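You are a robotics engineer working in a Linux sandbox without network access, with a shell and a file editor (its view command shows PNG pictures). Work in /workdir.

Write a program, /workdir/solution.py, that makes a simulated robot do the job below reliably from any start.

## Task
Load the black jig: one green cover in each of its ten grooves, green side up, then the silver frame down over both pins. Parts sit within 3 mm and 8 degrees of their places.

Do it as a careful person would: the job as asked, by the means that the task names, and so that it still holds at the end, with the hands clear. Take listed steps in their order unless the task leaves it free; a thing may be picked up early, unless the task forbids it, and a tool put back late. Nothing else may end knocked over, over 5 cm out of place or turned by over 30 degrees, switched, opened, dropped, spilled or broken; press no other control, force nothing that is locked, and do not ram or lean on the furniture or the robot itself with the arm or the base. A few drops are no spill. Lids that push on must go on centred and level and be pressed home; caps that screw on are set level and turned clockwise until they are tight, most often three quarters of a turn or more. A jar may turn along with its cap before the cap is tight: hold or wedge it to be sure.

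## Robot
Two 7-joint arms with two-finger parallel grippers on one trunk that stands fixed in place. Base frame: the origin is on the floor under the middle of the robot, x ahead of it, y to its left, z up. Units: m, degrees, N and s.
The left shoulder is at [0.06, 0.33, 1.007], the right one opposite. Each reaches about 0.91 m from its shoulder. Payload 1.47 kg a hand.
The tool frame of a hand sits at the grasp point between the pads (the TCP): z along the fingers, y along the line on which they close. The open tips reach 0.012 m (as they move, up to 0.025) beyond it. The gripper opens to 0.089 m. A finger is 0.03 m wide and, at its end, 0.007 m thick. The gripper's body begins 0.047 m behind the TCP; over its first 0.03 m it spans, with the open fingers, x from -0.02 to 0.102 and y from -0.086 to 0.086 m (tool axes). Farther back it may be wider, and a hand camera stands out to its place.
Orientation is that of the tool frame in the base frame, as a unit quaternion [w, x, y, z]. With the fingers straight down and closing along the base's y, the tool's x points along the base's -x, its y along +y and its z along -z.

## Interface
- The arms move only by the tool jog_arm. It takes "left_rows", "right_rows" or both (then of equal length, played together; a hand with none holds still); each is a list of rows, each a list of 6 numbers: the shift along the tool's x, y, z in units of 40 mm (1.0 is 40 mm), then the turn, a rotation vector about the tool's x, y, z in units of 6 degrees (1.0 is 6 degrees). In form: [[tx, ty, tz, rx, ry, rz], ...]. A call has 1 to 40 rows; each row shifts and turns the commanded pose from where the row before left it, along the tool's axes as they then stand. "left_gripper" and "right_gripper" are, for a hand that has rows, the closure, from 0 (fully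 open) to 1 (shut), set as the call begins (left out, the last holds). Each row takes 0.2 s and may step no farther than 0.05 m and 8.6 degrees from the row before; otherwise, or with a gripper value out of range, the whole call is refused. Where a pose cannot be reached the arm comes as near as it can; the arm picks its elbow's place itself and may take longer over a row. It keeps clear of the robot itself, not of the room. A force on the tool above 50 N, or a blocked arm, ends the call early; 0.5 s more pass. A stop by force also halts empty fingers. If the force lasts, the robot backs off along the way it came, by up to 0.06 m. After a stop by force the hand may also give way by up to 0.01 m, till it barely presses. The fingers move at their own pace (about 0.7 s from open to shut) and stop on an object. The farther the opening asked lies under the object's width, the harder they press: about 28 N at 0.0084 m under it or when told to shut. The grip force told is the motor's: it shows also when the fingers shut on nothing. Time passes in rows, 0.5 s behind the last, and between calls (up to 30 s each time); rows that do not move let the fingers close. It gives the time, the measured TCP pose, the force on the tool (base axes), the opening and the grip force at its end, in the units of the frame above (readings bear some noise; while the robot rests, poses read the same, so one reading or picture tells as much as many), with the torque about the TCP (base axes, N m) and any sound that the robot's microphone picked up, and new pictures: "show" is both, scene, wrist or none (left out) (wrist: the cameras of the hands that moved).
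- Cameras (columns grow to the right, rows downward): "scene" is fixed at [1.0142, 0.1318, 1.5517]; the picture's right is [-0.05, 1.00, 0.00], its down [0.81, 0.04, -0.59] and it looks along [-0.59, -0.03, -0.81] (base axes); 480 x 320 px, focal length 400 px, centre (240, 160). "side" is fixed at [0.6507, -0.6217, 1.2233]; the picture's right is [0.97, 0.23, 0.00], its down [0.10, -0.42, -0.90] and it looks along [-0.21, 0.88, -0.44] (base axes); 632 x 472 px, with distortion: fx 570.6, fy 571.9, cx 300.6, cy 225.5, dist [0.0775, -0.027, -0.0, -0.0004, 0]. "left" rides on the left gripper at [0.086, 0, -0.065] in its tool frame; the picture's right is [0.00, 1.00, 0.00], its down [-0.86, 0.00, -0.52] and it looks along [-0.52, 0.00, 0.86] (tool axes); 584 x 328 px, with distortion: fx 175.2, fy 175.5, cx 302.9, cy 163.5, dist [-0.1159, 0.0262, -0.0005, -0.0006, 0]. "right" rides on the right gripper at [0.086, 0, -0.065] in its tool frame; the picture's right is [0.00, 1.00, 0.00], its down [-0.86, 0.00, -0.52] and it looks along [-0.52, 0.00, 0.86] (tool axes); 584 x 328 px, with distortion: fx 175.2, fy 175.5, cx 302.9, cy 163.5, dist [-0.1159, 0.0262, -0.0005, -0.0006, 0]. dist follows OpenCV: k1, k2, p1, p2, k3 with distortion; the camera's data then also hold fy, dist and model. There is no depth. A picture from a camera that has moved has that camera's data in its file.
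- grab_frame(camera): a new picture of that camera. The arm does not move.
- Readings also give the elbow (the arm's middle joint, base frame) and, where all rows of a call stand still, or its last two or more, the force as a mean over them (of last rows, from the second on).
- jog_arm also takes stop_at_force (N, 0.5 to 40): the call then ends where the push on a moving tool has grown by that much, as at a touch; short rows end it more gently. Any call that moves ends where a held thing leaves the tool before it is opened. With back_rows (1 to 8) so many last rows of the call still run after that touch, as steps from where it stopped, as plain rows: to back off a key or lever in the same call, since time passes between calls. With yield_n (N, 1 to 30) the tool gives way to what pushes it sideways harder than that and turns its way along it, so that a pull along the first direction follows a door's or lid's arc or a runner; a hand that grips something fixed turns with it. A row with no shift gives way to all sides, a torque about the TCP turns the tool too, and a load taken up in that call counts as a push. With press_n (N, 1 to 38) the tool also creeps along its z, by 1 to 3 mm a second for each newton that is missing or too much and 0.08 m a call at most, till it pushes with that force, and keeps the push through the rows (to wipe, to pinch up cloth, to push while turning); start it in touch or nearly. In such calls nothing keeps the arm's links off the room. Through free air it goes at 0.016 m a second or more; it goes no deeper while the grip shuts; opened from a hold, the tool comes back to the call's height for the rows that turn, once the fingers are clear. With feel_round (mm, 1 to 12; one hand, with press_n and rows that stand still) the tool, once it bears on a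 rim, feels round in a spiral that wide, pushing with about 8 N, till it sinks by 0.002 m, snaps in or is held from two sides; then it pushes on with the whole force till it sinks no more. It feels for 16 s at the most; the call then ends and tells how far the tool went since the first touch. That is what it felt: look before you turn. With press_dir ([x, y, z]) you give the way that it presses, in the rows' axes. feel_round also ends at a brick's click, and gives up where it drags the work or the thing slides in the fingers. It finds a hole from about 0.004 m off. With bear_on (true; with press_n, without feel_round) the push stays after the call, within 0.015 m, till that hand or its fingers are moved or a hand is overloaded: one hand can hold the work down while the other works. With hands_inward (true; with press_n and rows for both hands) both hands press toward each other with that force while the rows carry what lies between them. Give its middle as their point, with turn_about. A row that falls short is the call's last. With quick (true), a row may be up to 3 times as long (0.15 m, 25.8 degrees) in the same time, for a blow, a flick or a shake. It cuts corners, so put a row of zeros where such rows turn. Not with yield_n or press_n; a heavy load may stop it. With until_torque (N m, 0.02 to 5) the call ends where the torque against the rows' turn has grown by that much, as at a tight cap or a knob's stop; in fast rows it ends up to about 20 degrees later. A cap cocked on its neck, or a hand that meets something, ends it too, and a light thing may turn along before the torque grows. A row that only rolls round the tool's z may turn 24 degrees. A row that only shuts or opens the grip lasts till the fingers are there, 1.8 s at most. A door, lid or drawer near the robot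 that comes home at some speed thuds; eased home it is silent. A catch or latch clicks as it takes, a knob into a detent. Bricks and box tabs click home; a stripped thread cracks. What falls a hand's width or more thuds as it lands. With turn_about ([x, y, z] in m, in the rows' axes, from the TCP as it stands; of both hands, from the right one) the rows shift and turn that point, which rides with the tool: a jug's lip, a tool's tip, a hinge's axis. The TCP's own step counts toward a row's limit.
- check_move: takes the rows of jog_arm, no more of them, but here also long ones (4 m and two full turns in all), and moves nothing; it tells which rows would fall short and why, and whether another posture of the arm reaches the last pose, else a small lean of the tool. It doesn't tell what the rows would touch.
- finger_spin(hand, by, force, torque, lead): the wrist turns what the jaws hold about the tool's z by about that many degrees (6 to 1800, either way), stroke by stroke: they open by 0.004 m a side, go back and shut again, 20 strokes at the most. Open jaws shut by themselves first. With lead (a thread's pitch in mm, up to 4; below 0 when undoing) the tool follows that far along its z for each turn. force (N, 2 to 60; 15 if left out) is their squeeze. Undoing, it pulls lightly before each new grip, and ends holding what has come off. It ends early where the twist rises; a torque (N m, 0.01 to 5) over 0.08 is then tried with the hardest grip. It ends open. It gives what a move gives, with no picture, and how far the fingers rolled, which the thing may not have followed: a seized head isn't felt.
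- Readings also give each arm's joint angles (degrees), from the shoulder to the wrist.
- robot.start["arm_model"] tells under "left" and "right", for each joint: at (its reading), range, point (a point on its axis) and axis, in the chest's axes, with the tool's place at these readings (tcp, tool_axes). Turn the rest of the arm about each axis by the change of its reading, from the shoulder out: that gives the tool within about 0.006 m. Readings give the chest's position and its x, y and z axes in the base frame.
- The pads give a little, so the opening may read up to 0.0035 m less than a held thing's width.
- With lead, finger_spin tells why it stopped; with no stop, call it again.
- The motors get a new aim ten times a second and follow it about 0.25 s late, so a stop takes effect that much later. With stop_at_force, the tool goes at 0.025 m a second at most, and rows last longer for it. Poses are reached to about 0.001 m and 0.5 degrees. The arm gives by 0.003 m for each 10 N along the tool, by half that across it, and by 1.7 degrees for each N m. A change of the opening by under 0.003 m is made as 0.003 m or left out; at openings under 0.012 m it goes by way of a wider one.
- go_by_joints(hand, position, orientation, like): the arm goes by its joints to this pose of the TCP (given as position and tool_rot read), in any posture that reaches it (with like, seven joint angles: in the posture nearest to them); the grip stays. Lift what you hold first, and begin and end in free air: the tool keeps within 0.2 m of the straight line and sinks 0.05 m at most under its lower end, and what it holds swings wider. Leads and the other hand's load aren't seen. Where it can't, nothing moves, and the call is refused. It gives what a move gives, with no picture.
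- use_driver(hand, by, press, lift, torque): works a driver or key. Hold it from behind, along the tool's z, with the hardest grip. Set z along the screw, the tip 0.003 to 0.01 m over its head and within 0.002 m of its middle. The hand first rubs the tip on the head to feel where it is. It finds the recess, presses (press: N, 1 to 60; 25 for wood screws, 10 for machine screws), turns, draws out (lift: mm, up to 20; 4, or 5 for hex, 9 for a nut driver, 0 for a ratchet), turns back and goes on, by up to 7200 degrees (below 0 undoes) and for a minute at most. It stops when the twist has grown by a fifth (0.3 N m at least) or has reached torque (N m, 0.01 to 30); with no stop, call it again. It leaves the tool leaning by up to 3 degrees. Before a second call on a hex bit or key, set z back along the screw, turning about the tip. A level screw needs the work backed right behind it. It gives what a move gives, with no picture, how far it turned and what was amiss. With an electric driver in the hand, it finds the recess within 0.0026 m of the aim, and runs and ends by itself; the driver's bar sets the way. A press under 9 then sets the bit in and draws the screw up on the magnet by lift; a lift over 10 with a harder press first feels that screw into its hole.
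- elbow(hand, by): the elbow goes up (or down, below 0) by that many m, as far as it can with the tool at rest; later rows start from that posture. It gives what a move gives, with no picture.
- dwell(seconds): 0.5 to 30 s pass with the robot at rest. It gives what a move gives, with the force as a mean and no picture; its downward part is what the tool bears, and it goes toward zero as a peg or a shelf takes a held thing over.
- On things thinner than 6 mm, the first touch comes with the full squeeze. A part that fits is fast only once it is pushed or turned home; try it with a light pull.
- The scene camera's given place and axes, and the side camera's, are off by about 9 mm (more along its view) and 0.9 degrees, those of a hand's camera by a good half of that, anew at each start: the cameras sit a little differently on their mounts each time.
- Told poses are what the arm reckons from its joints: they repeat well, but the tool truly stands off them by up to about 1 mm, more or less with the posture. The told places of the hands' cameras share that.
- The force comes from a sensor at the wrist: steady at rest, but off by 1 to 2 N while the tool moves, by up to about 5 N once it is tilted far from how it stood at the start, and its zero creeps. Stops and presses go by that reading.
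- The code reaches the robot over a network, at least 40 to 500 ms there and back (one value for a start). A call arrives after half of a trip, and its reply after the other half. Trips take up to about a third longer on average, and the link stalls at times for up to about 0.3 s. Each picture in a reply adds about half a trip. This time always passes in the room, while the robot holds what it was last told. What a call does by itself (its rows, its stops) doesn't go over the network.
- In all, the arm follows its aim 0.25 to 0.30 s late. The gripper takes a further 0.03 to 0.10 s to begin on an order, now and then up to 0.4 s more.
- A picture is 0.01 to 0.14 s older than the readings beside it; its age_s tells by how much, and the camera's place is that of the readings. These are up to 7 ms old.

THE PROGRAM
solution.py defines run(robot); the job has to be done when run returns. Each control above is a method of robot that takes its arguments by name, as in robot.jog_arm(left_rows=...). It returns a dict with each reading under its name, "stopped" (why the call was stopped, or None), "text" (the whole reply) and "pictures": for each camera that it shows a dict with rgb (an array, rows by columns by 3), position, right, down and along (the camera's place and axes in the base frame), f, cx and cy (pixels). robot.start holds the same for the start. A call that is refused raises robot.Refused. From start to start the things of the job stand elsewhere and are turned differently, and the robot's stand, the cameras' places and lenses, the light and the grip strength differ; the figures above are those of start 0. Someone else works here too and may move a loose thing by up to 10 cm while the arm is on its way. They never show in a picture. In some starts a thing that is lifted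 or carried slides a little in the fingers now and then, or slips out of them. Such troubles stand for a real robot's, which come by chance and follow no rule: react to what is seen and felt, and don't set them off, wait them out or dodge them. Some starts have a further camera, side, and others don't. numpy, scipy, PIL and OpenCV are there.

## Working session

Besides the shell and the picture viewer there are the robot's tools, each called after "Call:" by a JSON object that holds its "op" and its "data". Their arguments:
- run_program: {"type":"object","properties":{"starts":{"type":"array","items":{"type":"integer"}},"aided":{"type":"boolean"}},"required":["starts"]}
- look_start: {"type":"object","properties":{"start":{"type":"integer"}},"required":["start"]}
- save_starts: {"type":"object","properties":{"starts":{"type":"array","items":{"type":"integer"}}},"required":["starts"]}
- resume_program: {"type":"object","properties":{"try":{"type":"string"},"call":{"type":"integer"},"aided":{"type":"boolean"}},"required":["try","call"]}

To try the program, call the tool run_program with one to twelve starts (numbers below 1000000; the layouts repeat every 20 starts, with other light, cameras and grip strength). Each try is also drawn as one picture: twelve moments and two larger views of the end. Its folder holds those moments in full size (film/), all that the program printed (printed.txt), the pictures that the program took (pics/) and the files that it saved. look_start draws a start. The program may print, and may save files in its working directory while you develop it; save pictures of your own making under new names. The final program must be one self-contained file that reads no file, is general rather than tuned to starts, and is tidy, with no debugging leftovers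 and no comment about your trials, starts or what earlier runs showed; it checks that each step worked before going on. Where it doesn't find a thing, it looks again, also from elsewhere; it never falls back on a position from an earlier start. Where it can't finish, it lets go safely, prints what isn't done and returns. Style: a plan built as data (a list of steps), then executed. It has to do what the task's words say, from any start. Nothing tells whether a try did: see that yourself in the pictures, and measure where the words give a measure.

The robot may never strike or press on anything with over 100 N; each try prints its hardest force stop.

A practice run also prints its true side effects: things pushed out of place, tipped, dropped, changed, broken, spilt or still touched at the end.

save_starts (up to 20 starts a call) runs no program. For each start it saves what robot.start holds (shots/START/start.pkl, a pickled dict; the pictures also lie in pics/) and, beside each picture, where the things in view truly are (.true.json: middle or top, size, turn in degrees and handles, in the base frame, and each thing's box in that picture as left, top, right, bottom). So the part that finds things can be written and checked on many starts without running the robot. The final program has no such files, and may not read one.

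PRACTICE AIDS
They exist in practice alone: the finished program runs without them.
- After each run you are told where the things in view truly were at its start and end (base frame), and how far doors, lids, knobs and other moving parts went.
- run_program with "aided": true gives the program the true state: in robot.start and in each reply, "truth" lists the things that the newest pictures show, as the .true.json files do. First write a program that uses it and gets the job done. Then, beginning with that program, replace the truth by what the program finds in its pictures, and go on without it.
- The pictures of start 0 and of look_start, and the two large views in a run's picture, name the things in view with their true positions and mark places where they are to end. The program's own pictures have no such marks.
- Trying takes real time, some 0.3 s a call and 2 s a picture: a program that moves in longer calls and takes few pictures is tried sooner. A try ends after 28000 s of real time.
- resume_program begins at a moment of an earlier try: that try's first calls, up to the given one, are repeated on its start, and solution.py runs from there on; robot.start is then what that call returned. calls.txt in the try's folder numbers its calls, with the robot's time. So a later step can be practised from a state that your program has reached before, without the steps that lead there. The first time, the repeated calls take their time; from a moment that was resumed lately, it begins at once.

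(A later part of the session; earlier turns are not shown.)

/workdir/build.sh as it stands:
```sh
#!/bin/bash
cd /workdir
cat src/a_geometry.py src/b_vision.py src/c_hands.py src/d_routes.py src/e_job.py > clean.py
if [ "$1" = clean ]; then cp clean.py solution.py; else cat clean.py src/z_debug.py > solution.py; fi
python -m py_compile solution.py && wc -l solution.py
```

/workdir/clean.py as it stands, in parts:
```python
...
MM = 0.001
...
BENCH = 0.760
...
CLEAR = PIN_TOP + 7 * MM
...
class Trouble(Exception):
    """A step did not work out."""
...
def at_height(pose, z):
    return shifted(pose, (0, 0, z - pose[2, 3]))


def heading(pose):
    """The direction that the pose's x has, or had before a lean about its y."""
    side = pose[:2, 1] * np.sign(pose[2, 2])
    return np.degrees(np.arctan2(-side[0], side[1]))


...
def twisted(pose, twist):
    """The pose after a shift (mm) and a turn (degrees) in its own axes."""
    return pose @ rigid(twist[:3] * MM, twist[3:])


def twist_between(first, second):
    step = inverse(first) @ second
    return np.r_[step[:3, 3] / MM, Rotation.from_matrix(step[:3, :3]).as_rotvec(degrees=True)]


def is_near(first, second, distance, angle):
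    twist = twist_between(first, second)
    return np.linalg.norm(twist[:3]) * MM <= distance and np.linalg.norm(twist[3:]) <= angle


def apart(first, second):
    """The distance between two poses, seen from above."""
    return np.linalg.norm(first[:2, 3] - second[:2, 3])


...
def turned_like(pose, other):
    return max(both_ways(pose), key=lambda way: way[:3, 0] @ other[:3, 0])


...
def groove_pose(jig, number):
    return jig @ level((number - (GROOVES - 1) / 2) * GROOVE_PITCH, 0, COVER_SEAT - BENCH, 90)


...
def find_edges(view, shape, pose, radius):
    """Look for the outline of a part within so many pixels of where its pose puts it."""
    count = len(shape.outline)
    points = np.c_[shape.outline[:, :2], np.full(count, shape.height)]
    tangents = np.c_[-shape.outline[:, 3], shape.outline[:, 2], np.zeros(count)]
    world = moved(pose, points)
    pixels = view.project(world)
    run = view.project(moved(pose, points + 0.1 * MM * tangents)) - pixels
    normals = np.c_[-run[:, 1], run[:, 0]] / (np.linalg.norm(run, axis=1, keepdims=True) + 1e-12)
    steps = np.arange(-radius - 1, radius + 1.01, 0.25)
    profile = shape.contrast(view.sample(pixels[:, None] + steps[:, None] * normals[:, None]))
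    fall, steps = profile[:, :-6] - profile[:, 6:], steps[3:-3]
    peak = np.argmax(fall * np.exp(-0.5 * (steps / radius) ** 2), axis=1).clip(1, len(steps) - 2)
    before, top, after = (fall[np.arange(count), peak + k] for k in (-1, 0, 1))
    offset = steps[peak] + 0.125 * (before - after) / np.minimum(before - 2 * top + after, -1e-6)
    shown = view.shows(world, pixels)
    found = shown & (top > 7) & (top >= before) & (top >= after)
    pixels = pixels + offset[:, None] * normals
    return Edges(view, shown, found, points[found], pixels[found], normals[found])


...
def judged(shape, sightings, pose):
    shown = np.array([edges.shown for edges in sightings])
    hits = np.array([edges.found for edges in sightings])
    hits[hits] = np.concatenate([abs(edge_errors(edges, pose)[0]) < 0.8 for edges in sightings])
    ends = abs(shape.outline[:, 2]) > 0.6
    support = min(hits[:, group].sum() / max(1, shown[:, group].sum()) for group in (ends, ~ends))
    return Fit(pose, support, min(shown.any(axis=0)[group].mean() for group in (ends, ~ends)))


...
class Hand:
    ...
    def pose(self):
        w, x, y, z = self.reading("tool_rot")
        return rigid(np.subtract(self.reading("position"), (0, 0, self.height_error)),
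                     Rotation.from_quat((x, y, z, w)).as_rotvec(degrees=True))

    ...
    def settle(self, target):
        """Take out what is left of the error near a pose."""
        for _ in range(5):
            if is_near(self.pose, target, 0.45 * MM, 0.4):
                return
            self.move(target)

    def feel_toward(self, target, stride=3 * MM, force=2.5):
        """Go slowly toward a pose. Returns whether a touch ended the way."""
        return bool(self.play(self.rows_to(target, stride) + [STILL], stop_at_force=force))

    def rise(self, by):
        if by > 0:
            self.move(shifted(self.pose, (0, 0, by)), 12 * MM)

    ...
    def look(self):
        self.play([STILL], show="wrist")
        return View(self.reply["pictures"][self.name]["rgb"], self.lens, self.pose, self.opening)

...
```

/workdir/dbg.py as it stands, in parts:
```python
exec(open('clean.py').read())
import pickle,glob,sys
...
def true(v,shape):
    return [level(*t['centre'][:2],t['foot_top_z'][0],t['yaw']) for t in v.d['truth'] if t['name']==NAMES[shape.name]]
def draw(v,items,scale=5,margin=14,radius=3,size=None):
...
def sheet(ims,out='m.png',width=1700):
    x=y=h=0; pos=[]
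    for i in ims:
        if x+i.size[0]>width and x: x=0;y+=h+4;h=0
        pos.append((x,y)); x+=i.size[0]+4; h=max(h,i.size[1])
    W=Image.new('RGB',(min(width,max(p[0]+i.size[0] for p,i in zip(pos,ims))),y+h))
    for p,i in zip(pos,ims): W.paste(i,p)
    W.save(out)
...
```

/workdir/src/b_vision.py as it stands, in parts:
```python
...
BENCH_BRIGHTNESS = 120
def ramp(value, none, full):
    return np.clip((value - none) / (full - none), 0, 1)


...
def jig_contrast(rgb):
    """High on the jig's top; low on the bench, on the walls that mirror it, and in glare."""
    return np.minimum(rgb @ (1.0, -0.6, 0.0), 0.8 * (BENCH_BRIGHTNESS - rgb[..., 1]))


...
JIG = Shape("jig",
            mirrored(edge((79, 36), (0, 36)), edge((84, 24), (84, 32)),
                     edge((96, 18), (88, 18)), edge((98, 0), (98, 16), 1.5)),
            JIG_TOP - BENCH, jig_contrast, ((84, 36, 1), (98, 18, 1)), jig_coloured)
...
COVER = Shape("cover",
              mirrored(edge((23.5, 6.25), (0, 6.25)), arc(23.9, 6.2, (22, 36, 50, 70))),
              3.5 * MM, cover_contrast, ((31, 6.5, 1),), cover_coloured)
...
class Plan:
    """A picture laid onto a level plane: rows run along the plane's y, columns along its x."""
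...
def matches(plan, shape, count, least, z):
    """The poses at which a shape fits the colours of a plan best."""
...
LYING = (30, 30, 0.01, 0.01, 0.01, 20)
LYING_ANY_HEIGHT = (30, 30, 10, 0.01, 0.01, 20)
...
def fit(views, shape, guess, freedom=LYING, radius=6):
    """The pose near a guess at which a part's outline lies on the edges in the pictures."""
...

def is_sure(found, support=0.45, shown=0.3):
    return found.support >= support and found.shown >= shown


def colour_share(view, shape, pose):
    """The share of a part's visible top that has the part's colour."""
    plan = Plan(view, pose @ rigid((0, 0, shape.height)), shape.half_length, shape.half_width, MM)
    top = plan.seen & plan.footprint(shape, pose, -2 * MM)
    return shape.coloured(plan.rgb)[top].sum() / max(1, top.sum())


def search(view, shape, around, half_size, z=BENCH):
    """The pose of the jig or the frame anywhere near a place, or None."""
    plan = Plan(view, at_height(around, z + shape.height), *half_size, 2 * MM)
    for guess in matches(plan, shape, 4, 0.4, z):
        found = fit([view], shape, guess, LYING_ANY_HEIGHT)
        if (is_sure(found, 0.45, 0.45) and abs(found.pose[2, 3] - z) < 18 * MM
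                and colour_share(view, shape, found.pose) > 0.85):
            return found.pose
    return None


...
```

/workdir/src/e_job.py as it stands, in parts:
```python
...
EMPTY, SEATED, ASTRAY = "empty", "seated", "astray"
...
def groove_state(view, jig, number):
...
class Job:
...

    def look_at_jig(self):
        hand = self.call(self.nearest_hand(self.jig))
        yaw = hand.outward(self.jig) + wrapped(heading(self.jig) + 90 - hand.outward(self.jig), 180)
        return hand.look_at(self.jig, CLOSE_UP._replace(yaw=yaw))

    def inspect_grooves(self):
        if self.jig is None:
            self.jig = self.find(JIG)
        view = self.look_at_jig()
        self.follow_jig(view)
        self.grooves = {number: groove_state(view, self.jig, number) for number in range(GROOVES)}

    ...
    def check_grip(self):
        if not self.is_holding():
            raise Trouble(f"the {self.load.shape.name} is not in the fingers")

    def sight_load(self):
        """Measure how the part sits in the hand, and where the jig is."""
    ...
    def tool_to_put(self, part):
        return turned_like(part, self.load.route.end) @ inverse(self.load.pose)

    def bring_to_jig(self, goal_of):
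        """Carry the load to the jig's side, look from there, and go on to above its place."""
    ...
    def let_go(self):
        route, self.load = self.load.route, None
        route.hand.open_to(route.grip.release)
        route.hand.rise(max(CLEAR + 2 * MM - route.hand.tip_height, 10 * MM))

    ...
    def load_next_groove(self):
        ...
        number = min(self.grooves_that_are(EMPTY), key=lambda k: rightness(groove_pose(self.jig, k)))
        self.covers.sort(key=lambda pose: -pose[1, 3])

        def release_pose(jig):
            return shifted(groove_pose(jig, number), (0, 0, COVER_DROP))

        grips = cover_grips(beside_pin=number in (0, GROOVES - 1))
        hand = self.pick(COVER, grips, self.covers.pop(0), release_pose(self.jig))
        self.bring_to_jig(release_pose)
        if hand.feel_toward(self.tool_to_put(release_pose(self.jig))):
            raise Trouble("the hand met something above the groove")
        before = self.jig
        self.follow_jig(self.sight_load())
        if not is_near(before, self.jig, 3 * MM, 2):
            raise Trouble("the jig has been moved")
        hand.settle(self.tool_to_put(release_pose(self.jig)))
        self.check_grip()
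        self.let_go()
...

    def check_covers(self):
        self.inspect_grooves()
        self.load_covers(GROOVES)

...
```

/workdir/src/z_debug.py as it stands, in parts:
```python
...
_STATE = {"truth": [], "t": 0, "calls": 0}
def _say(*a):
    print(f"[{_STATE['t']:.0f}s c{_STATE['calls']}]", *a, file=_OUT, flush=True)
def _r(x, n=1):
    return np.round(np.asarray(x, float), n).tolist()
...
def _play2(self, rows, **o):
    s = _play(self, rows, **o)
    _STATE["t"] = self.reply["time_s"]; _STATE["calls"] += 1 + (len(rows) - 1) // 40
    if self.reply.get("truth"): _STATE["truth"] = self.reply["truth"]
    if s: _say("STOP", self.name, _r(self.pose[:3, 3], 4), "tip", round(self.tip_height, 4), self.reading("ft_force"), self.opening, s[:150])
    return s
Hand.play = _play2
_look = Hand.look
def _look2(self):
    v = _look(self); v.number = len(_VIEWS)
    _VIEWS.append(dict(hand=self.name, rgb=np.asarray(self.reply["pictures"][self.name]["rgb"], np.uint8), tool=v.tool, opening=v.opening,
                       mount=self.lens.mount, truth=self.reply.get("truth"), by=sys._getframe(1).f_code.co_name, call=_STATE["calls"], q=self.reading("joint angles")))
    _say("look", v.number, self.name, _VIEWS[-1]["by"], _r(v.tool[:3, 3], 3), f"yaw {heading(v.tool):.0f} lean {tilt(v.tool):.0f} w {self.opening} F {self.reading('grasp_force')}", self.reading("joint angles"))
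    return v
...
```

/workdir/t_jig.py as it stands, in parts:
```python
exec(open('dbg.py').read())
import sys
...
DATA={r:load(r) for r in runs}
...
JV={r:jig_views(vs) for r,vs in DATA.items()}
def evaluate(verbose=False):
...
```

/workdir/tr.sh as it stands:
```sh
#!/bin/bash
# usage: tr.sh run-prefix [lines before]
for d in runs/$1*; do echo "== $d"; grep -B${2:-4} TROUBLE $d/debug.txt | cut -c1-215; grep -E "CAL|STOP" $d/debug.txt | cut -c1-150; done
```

View /workdir/m.png

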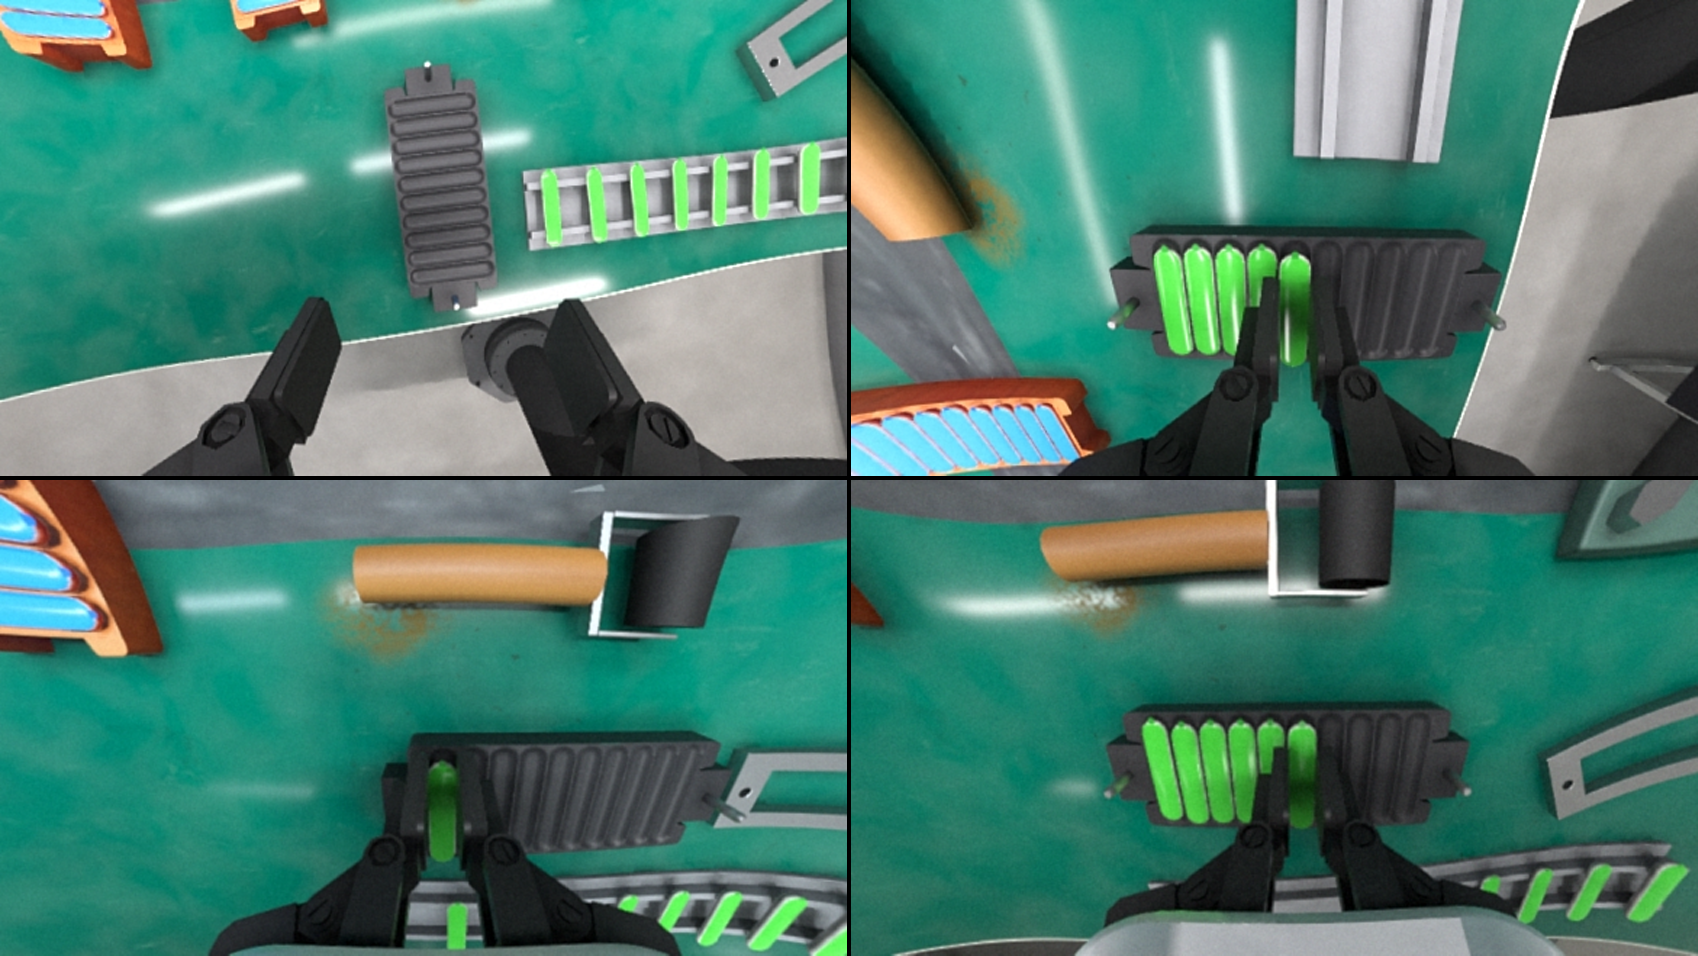

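```bash
cd /workdir; cat > t1.py <<'EOF'
exec(open('t_jig.py').read().split("if __name__")[0])
def mk(lo,k=0.8,w=0.6):
    return lambda rgb: np.maximum(np.minimum(rgb @ (1.0, -w, 0.0), k * (BENCH_BRIGHTNESS - rgb[..., 1])),lo)
def mk2(lo,c):
    def f(rgb):
        a=(rgb[...,0]-0.6*rgb[...,1])*(75+c)/(rgb[...,1]+c)
        return np.maximum(np.minimum(a,0.8*(120-rgb[...,1])),lo)
    return f
def mk3(lo,hi):
    def f(rgb):
        a=(rgb[...,0]-0.6*rgb[...,1])
        w=ramp(rgb[...,1],hi,hi-40)
        return np.maximum(a,lo)*w+lo*(1-w)
    return f
for name,f in [('lo-35',mk(-35)),('lo-25',mk(-25)),('lo-15',mk(-15)),('norm60',mk2(-25,60)),('norm20',mk2(-25,20)),('w.7',mk(-35,0.8,0.7)),('mk3',mk3(-35,140)),('mk3b',mk3(-25,130))]:
    JIG.contrast=f; print('==',name); evaluate()
EOF
python t1.py 2>&1 | grep -v look_at
```

```text
== lo-35
aside              n= 41 along rms 0.15 max 0.47 across rms 0.19 max 0.77 yaw max 0.16 support mean 0.69 min 0.43
low                n= 41 along rms 0.99 max 4.72 across rms 0.23 max 0.69 yaw max 0.31 support mean 0.65 min 0.30
load_next_groove   n= 40 along rms 0.53 max 1.62 across rms 0.26 max 0.52 yaw max 0.48 support mean 0.68 min 0.42
frame_aside        n=  4 along rms 0.45 max 0.61 across rms 0.35 max 0.57 yaw max 0.33 support mean 0.72 min 0.48
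== lo-25
aside              n= 41 along rms 0.15 max 0.35 across rms 0.17 max 0.69 yaw max 0.20 support mean 0.65 min 0.41
low                n= 41 along rms 1.03 max 4.77 across rms 0.22 max 0.65 yaw max 0.33 support mean 0.60 min 0.34
load_next_groove   n= 40 along rms 0.54 max 1.56 across rms 0.26 max 0.52 yaw max 0.46 support mean 0.68 min 0.43
frame_aside        n=  4 along rms 0.46 max 0.67 across rms 0.29 max 0.50 yaw max 0.39 support mean 0.70 min 0.46
== lo-15
aside              n= 41 along rms 0.24 max 0.82 across rms 0.16 max 0.50 yaw max 0.25 support mean 0.60 min 0.39
low                n= 41 along rms 1.30 max 4.77 across rms 0.21 max 0.60 yaw max 0.32 support mean 0.56 min 0.30
load_next_groove   n= 40 along rms 0.63 max 1.66 across rms 0.27 max 0.53 yaw max 0.49 support mean 0.58 min 0.32
frame_aside        n=  4 along rms 0.35 max 0.55 across rms 0.24 max 0.38 yaw max 0.41 support mean 0.72 min 0.57
== norm60
aside              n= 41 along rms 0.18 max 0.47 across rms 0.17 max 0.61 yaw max 0.27 support mean 0.62 min 0.36
low                n= 41 along rms 1.05 max 4.75 across rms 0.28 max 0.80 yaw max 0.54 support mean 0.51 min 0.32
load_next_groove   n= 40 along rms 0.53 max 1.56 across rms 0.41 max 0.70 yaw max 0.52 support mean 0.58 min 0.39
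frame_aside        n=  4 along rms 0.41 max 0.67 across rms 0.26 max 0.46 yaw max 0.19 support mean 0.71 min 0.46
== norm20
aside              n= 41 along rms 0.23 max 0.57 across rms 0.18 max 0.57 yaw max 0.32 support mean 0.59 min 0.27
low                n= 41 along rms 1.32 max 4.73 across rms 0.35 max 0.90 yaw max 0.57 support mean 0.50 min 0.30
load_next_groove   n= 40 along rms 0.62 max 1.88 across rms 0.50 max 0.83 yaw max 0.45 support mean 0.52 min 0.27
frame_aside        n=  4 along rms 0.39 max 0.70 across rms 0.24 max 0.40 yaw max 0.27 support mean 0.72 min 0.57
== w.7
aside              n= 41 along rms 0.17 max 0.48 across rms 0.17 max 0.57 yaw max 0.21 support mean 0.67 min 0.41
low                n= 41 along rms 1.03 max 4.87 across rms 0.72 max 4.37 yaw max 0.37 support mean 0.61 min 0.38
load_next_groove   n= 40 along rms 0.54 max 1.76 across rms 0.29 max 0.65 yaw max 0.57 support mean 0.67 min 0.41
frame_aside        n=  4 along rms 0.44 max 0.56 across rms 0.35 max 0.60 yaw max 0.37 support mean 0.74 min 0.48
== mk3
aside              n= 41 along rms 0.18 max 0.55 across rms 0.17 max 0.42 yaw max 0.21 support mean 0.67 min 0.41
low                n= 41 along rms 0.99 max 4.74 across rms 0.25 max 0.68 yaw max 0.36 support mean 0.64 min 0.34
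load_next_groove   n= 40 along rms 0.53 max 1.75 across rms 0.31 max 0.74 yaw max 0.49 support mean 0.68 min 0.30
frame_aside        n=  4 along rms 0.58 max 0.83 across rms 0.45 max 0.78 yaw max 0.40 support mean 0.67 min 0.46
== mk3b
aside              n= 41 along rms 0.22 max 0.50 across rms 0.17 max 0.42 yaw max 0.27 support mean 0.61 min 0.36
low                n= 41 along rms 1.23 max 4.59 across rms 0.28 max 0.66 yaw max 0.32 support mean 0.57 min 0.30
load_next_groove   n= 40 along rms 0.55 max 1.25 across rms 0.38 max 0.82 yaw max 0.43 support mean 0.65 min 0.40
frame_aside        n=  4 along rms 0.54 max 0.67 across rms 0.43 max 0.75 yaw max 0.52 support mean 0.66 min 0.50
```

```bash
cd /workdir; cat > t1.py <<'EOF'
exec(open('t_jig.py').read().split("if __name__")[0])
JIG.contrast=lambda rgb: np.maximum(np.minimum(rgb @ (1.0, -0.6, 0.0), 0.8 * (BENCH_BRIGHTNESS - rgb[..., 1])),-35)
ims=[]
for r,n in [('009_start14',57),('009_start1',52),('009_start2',41),('009_start8',20)]:
    item=[x for x in JV['runs/'+r] if x[0]==n][0]
    v,t=item[2],item[3]
    f=fit([v],JIG,t); print(item[1],f.support)
    v.d['rgb']=np.clip(v.rgb*1.5,0,255).astype(np.uint8)
    ims.append(draw(v,[(JIG,f.pose)],5,8,2))
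sheet(ims)
EOF
python t1.py 2>&1 | grep -v look_at
```

```text
aside 0.44642857142857145
aside 0.42857142857142855
aside 0.4642857142857143
aside 0.7321428571428571
```

View /workdir/m.png

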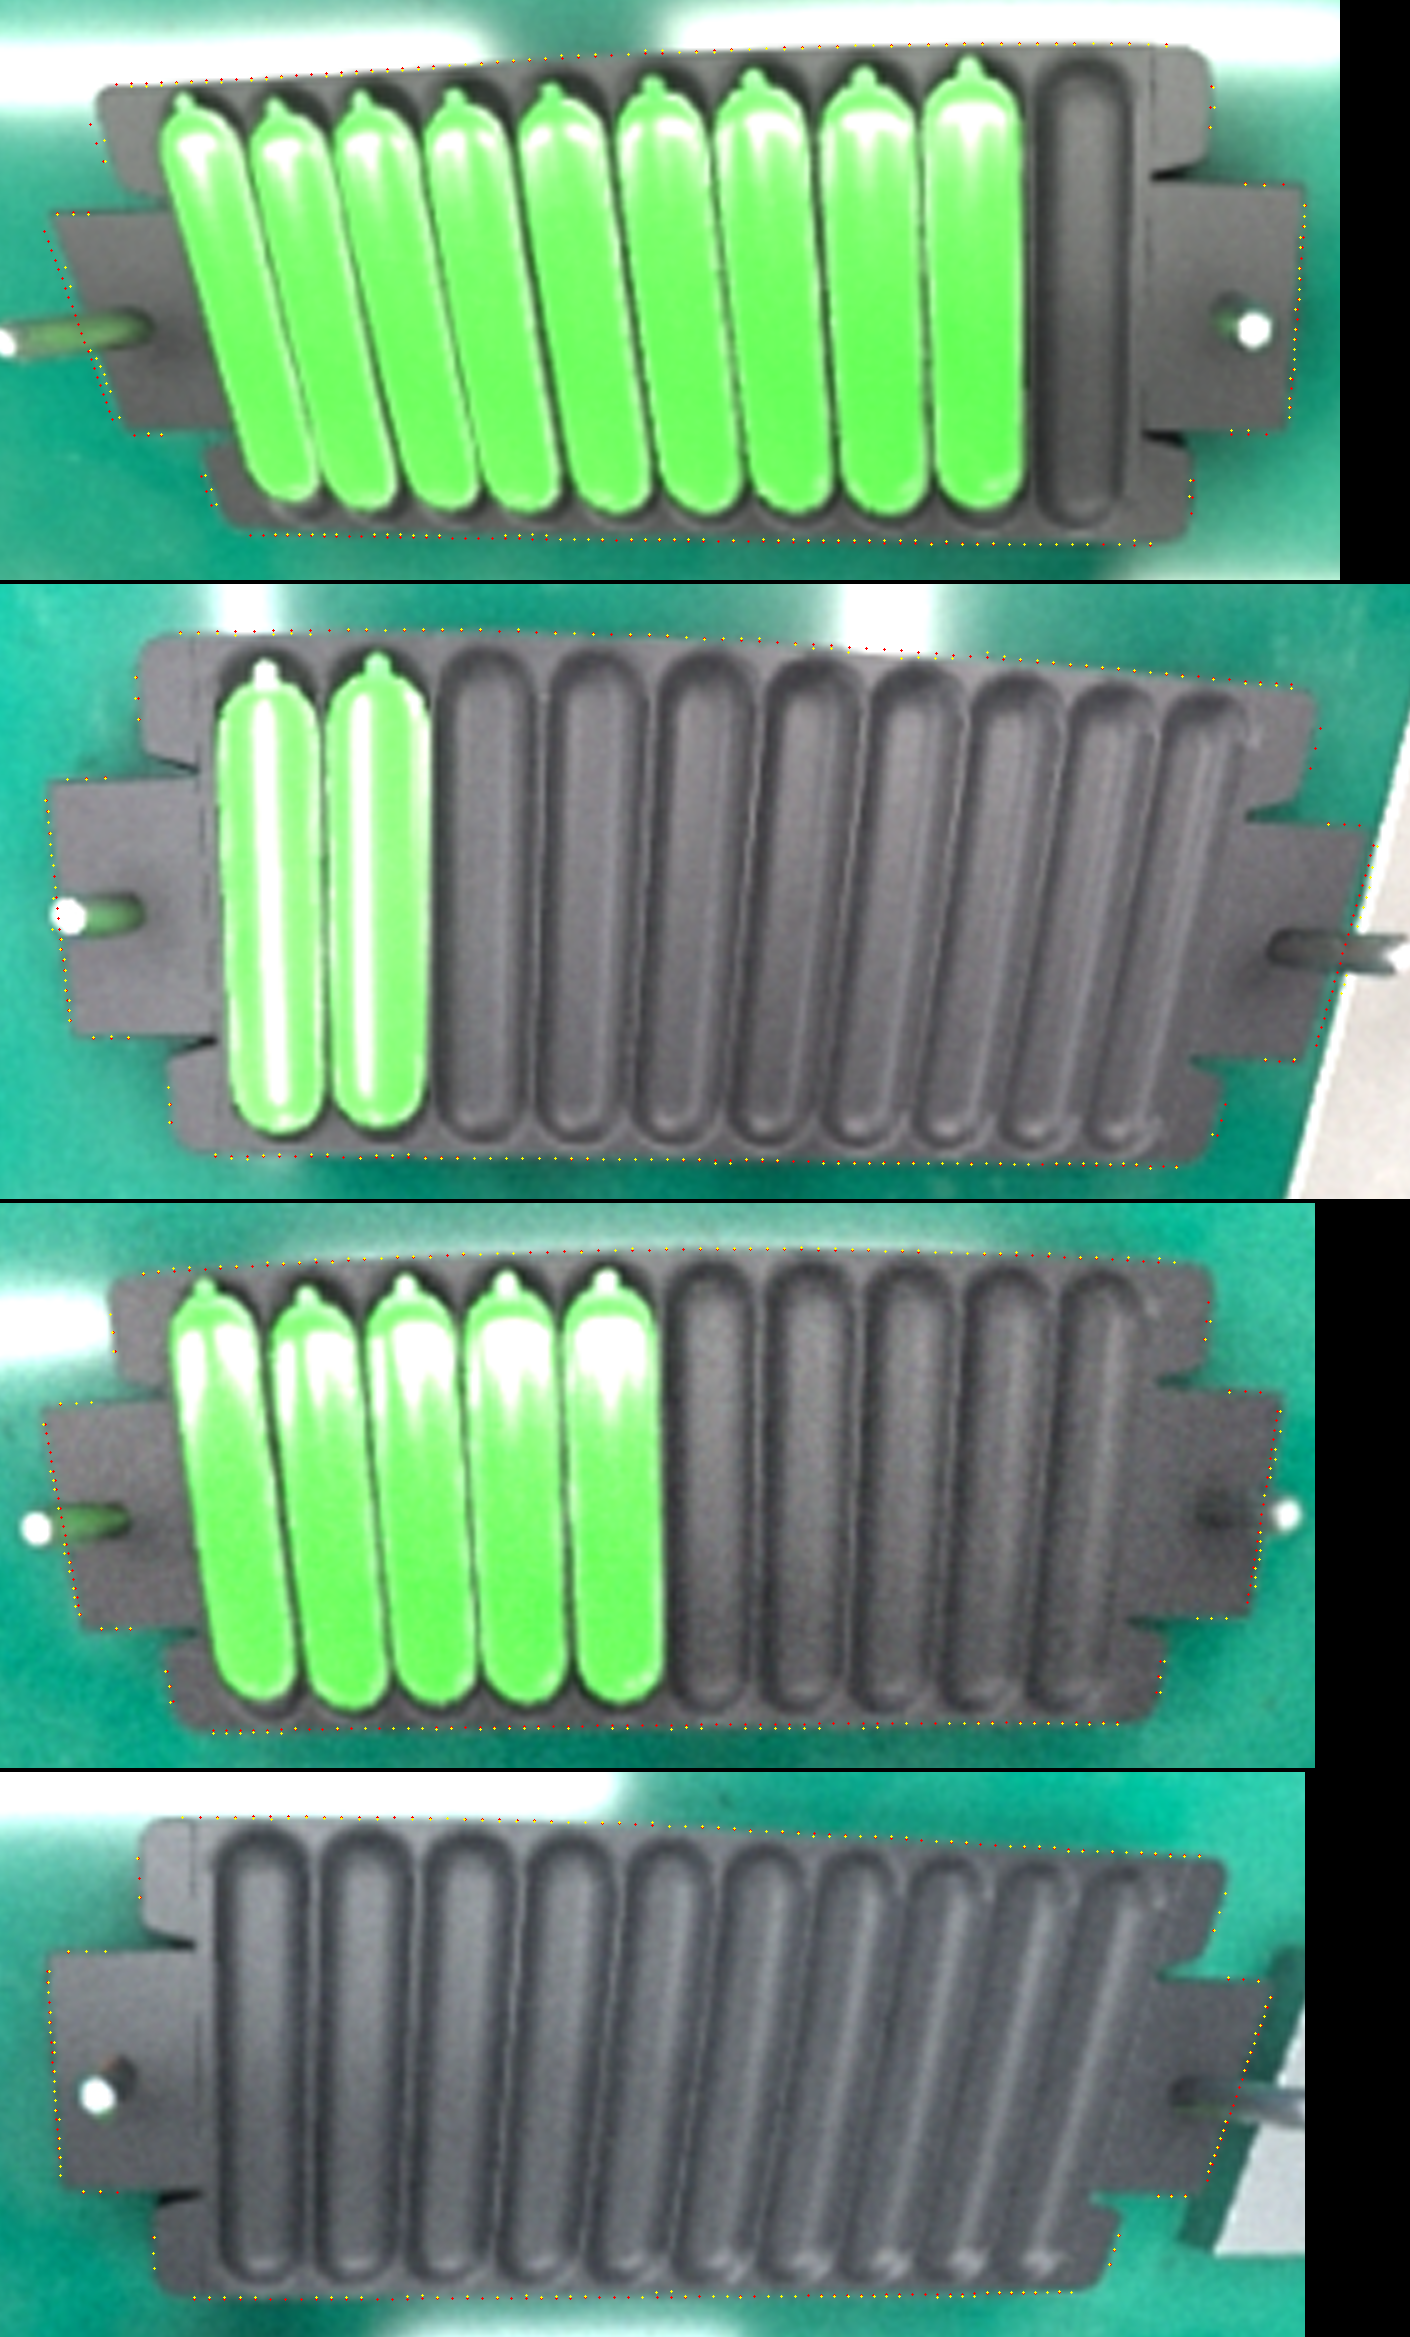

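```bash
cd /workdir; cat > t1.py <<'EOF'
src=open('clean.py').read().replace('< 0.8 for edges','< TOL for edges').replace('(top > 7)','(top > THR)')
open('clean_t.py','w').write(src)
exec(open('t_jig.py').read().split("if __name__")[0].replace("exec(open('dbg.py').read())","exec(open('dbg.py').read().replace('clean.py','clean_t.py'))"))
JIG.contrast=lambda rgb: np.maximum(np.minimum(rgb @ (1.0, -0.6, 0.0), 0.8 * (BENCH_BRIGHTNESS - rgb[..., 1])),-35)
for TOL,THR in [(0.8,7),(1.3,7),(1.3,12),(1.6,12),(1.6,18)]:
    rng=np.random.default_rng(0); good=[];bad=[];asd=[];after=[]
    for r,items in JV.items():
        est=None
        for n,kind,v,t in items:
            if kind=='aside':
                f=fit([v],JIG,t); est=f.pose; asd.append(f.support)
            if kind in('low','load_next_groove') and est is not None:
                H=(0.4,0.4,0.01,0.01,0.01,0.2)
                def chk(p):
                    return judged(JIG,[find_edges(v,JIG,p,2)],p).support
                (good if kind=='low' else after).append(chk(est))
                if kind=='low':
                  for d in [(3,0),(-3,0),(6,0),(-6,0),(14,0),(-14,0),(30,0),(0,3),(0,-3),(0,10)]:
                    bad.append(chk(twisted(est,np.r_[d,0,0,0,0])))
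    bad=np.array(bad).reshape(-1,10)
    print(TOL,THR,'aside',np.round(np.sort(asd)[:3],2),'low',np.round(np.sort(good)[:4],2),'after',np.round(np.sort(after)[:4],2),'bad max',np.round(bad.max(0),2),'p90',np.round(np.percentile(bad,90,axis=0),2))
EOF
python t1.py 2>&1
```

```text
0.8 7 aside [0.43 0.45 0.46] low [0.   0.04 0.18 0.24] after [0.21 0.28 0.37 0.37] bad max [0.27 0.46 0.25 0.07 0.22 0.07 0.37 0.46 0.11 0.03] p90 [0.09 0.06 0.07 0.04 0.07 0.02 0.04 0.27 0.01 0.01]
1.3 7 aside [0.5  0.55 0.55] low [0.   0.07 0.39 0.44] after [0.43 0.52 0.53 0.55] bad max [0.33 0.59 0.39 0.07 0.38 0.07 0.37 0.52 0.17 0.04] p90 [0.15 0.09 0.18 0.04 0.1  0.04 0.06 0.38 0.05 0.02]
1.3 12 aside [0.5 0.5 0.5] low [0.   0.07 0.41 0.42] after [0.35 0.45 0.48 0.5 ] bad max [0.39 0.43 0.39 0.05 0.36 0.04 0.35 0.32 0.11 0.01] p90 [0.07 0.09 0.16 0.04 0.09 0.02 0.04 0.17 0.06 0.01]
1.6 12 aside [0.54 0.55 0.57] low [0.07 0.11 0.42 0.46] after [0.39 0.5  0.54 0.54] bad max [0.39 0.44 0.46 0.07 0.36 0.06 0.35 0.35 0.14 0.01] p90 [0.09 0.23 0.27 0.04 0.11 0.04 0.11 0.19 0.09 0.01]
1.6 18 aside [0.52 0.55 0.57] low [0.07 0.07 0.15 0.18] after [0.31 0.32 0.34 0.35] bad max [0.41 0.25 0.45 0.04 0.22 0.06 0.24 0.13 0.18 0.01] p90 [0.11 0.17 0.27 0.04 0.08 0.02 0.07 0.05 0.05 0.  ]
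```

```bash
cd /workdir; python - <<'EOF'
import re
p='src/b_vision.py'; s=open(p).read()
s=s.replace('''    return np.minimum(rgb @ (1.0, -0.6, 0.0), 0.8 * (BENCH_BRIGHTNESS - rgb[..., 1]))''','''    return np.minimum(rgb @ (1.0, -0.6, 0.0), 0.8 * (BENCH_BRIGHTNESS - rgb[..., 1])).clip(min=-35)''')
s=s.replace('< 0.8 for edges','< 1.3 for edges')
open(p,'w').write(s)
EOF
./build.sh; cat > t1.py <<'EOF'
exec(open('t_jig.py').read().split("if __name__")[0])
vs=DATA['runs/009_start1']
for n,v in enumerate(vs[:42]):
    t=true(v,JIG)
    if v.d['by']!='look_at' or not t or apart(v.tool,t[0])>0.13: continue
    plan = Plan(v, at_height(t[0], BENCH + JIG.height), .14,.14, 2 * MM)
    out=[]
    for g in matches(plan,JIG,2,0.3,BENCH):
        f=fit([v],JIG,g,LYING_ANY_HEIGHT); out.append((round(f.support,2),round(f.shown,2),np.round(twist_between(t[0],turned_like(f.pose,t[0]))[[0,1,2,5]],1).tolist(),round(colour_share(v,JIG,f.pose),2)))
    print(n,v.d['hand'],round(heading(v.tool)),out)
# seat check from the aside estimate
for r,items in JV.items():
    est=None; row=[]
    for n,kind,v,t in items:
        if kind=='aside': est=fit([v],JIG,t).pose
        if kind=='load_next_groove':
            k=min(range(10),key=lambda k: abs(twist_between(v.tool,groove_pose(est,k))[1]))
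            g=groove_pose(est,k); f=fit([v],COVER,g,LYING,5); e=twist_between(g,f.pose)
            row.append(f"{k}:{e[0]:.1f},{e[1]:.2f},{e[5]:.1f},s{f.support:.2f}")
    print(r,*row)
EOF
python t1.py
```

```text
1101 solution.py
8 left 0 [(np.float64(0.8), np.float64(1.0), [-2.7, -0.3, 9.4, -0.8], np.float64(1.0))]
9 left 0 [(np.float64(0.33), np.float64(0.11), [14.0, 0.4, 7.2, -1.0], np.float64(0.95))]
10 left -11 [(np.float64(0.89), np.float64(1.0), [-1.0, 0.3, 9.1, -0.8], np.float64(1.0))]
11 left -46 [(np.float64(0.49), np.float64(0.84), [-1.3, 2.3, 8.9, -0.8], np.float64(0.99))]
12 left -75 [(np.float64(0.81), np.float64(0.64), [0.2, 2.3, 9.2, -0.8], np.float64(1.0))]
13 left -6 [(np.float64(0.48), np.float64(1.0), [-0.9, 0.3, 9.2, -0.9], np.float64(1.0))]
14 left 54 [(np.float64(0.74), np.float64(0.55), [-1.5, -2.2, 8.5, -0.8], np.float64(0.99))]
15 left 25 [(np.float64(0.75), np.float64(0.8), [-3.2, -0.9, 8.1, -1.0], np.float64(0.98))]
18 left -11 [(np.float64(0.86), np.float64(1.0), [-1.1, 0.1, 8.7, -0.8], np.float64(1.0))]
19 left -45 [(np.float64(0.48), np.float64(0.96), [-0.9, 2.4, 8.5, -0.8], np.float64(0.99))]
20 left -76 [(np.float64(0.69), np.float64(0.64), [-0.0, 1.9, 8.4, -0.9], np.float64(1.0))]
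21 left -5 [(np.float64(0.41), np.float64(1.0), [-1.0, -0.0, 8.6, -0.9], np.float64(1.0))]
22 left 54 [(np.float64(0.71), np.float64(0.55), [-1.6, -2.3, 8.3, -0.8], np.float64(1.0))]
23 left 25 [(np.float64(0.66), np.float64(0.73), [-3.5, -0.9, 7.9, -1.1], np.float64(0.99))]
26 left -11 [(np.float64(0.88), np.float64(1.0), [-1.2, 0.1, 8.9, -0.8], np.float64(1.0))]
27 left -46 [(np.float64(0.51), np.float64(0.88), [-1.2, 2.4, 9.0, -0.8], np.float64(0.99))]
28 left -76 [(np.float64(0.69), np.float64(0.62), [0.0, 2.2, 9.1, -0.7], np.float64(1.0))]
29 left -6 [(np.float64(0.48), np.float64(1.0), [-1.4, 0.1, 9.3, -0.9], np.float64(1.0))]
30 left 55 [(np.float64(0.81), np.float64(0.55), [-1.6, -2.4, 8.5, -0.7], np.float64(0.99))]
31 left 24 [(np.float64(0.41), np.float64(0.91), [1.9, -1.5, 8.5, -1.0], np.float64(0.97))]
33 left 0 [(np.float64(0.89), np.float64(0.16), [-0.9, 0.4, 8.1, -1.0], np.float64(0.98))]
34 left -11 [(np.float64(0.84), np.float64(1.0), [-1.2, -0.1, 8.5, -0.8], np.float64(1.0))]
35 left -46 [(np.float64(0.6), np.float64(0.86), [-1.2, 2.6, 8.5, -0.9], np.float64(0.99))]
36 left -75 [(np.float64(0.85), np.float64(0.7), [0.5, 2.5, 9.2, -0.9], np.float64(1.0))]
37 left -6 [(np.float64(0.54), np.float64(1.0), [-1.3, 0.1, 9.4, -0.8], np.float64(1.0))]
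38 left 55 [(np.float64(0.71), np.float64(0.55), [-1.8, -2.6, 8.4, -0.8], np.float64(0.99))]
39 left 24 [(np.float64(0.67), np.float64(0.86), [-3.4, -1.1, 7.9, -1.0], np.float64(0.98))]
41 left -93 [(np.float64(0.79), np.float64(1.0), [-0.2, -0.9, -0.3, -0.4], np.float64(0.99))]
runs/009_start1 0:-1.3,0.21,-0.8,s0.75 1:-0.4,0.16,-1.1,s0.67 2:-0.1,0.69,-1.2,s0.83 3:0.0,-0.16,-0.3,s0.83 4:-0.9,0.38,-0.7,s0.75 5:-0.1,0.44,0.2,s0.75 6:-0.2,0.75,-0.1,s0.82 7:-1.2,0.68,0.2,s0.67 8:-0.3,0.40,0.5,s0.75 9:0.0,-0.33,-0.5,s0.60
runs/009_start2 0:1.0,-0.08,-0.2,s0.75 1:-0.8,-0.48,-0.3,s0.75 2:-0.3,-0.63,-0.3,s0.88 3:-0.2,-0.22,-0.2,s0.88 4:-0.7,-0.63,0.3,s0.83 5:0.7,-0.39,-0.9,s0.50 6:-0.8,-0.48,-0.8,s0.75 7:-0.9,-0.01,0.2,s0.67 8:-0.5,-0.47,-0.9,s0.67 9:-0.4,0.48,-0.3,s0.75
runs/009_start8 0:-0.1,0.27,0.2,s0.75 1:-0.6,0.27,0.3,s0.85 2:0.7,-0.46,-0.2,s0.67 3:0.2,-0.27,0.1,s0.67 4:0.3,-0.29,-0.1,s0.92 5:1.4,-0.54,0.4,s0.83 6:0.0,-0.41,-0.5,s0.58 7:0.0,-0.42,-0.4,s0.67 8:-1.0,-0.22,-0.4,s0.83 9:0.6,-0.39,0.3,s0.83
runs/009_start14 0:1.0,-0.16,-1.0,s0.88 1:-0.5,-0.33,-0.8,s0.83 2:-0.4,-0.17,0.3,s0.85 3:-0.1,-0.12,0.7,s0.75 4:-0.7,-0.39,-0.1,s0.75 5:0.0,-0.51,0.5,s0.67 6:-0.2,-0.32,0.1,s0.75 7:-0.4,-0.39,-0.5,s0.83 8:0.1,-0.08,-0.4,s0.88 9:1.4,-0.34,-0.7,s0.83
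```

```bash
cd /workdir; python - <<'EOF'
p='src/b_vision.py'; s=open(p).read()
s=s.replace("is_sure(found, 0.45, 0.45) and abs","is_sure(found, 0.35, 0.45) and abs")
s=s.replace("def is_sure(found, support=0.45, shown=0.3)","def is_sure(found, support=0.4, shown=0.3)")
open(p,'w').write(s)
p='src/e_job.py'; s=open(p).read()
old=s[s.index("        self.bring_to_jig(release_pose)\n"):s.index("    def check_covers")]
new='''        for attempt in range(3):
            before = self.jig
            self.bring_to_jig(release_pose)
            touched = hand.feel_toward(self.tool_to_put(release_pose(self.jig)))
            view = self.sight_load()
            if not touched and (self.jig_stays(view) or attempt and is_near(before, self.jig, MM, 0.5)):
                break
            hand.rise(CLEAR - hand.tip_height)
        else:
            raise Trouble("the cover could not be brought down to its groove")
        hand.settle(self.tool_to_put(release_pose(self.jig)))
        self.check_grip()
        self.let_go()
        self.grooves[number] = groove_state(hand.look(), self.jig, number)
        if self.grooves[number] != SEATED:
            self.inspect_grooves()
        if self.grooves[number] == EMPTY:
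            raise Trouble("the cover is not in its groove")

'''
s=s.replace(old,new)
s=s.replace('''    def look_at_jig(self):''','''    def jig_stays(self, view):
        """Whether a view from close above the jig, which shows its ends poorly, agrees with its pose."""
        found = fit([view], JIG, self.jig)
        along, across, _, _, _, turn = abs(twist_between(self.jig, found.pose))
        return is_sure(found, 0.3) and along < 6 and across < 2 and turn < 1.5

    def look_at_jig(self):''')
open(p,'w').write(s)
p='src/z_debug.py'; s=open(p).read()
s=s.replace('''    if self.reply.get("truth"): _STATE["truth"] = self.reply["truth"]
''','''    if self.reply.get("truth"):
        _STATE["truth"] = self.reply["truth"]
        for t in self.reply["truth"]:
            if t["name"] in ("black grooved jig", "hold-down frame", "ribbed cover rest"):
                p = np.r_[t["centre"], t["yaw"] / 1000]; o = _STATE.get(t["name"], p); _STATE[t["name"]] = p
                if np.abs(p - o).max() > 0.0015 and t["centre"][2] < 0.78: _say("MOVED", t["name"], _r((p - o) * 1e3))
    if self.reply.get("sound"): _say("SOUND", self.reply["sound"])
    if "hear" in self.reply["text"] or "sound" in self.reply["text"]: _say("TEXT", [l for l in self.reply["text"].split("\\n") if "hear" in l or "sound" in l])
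''')
open(p,'w').write(s)
EOF
./build.sh; sed -i 's/grep -E "CAL|STOP"/grep -E "STOP|MOVED|SOUND|TEXT"/' tr.sh
```

```text
1117 solution.py
```

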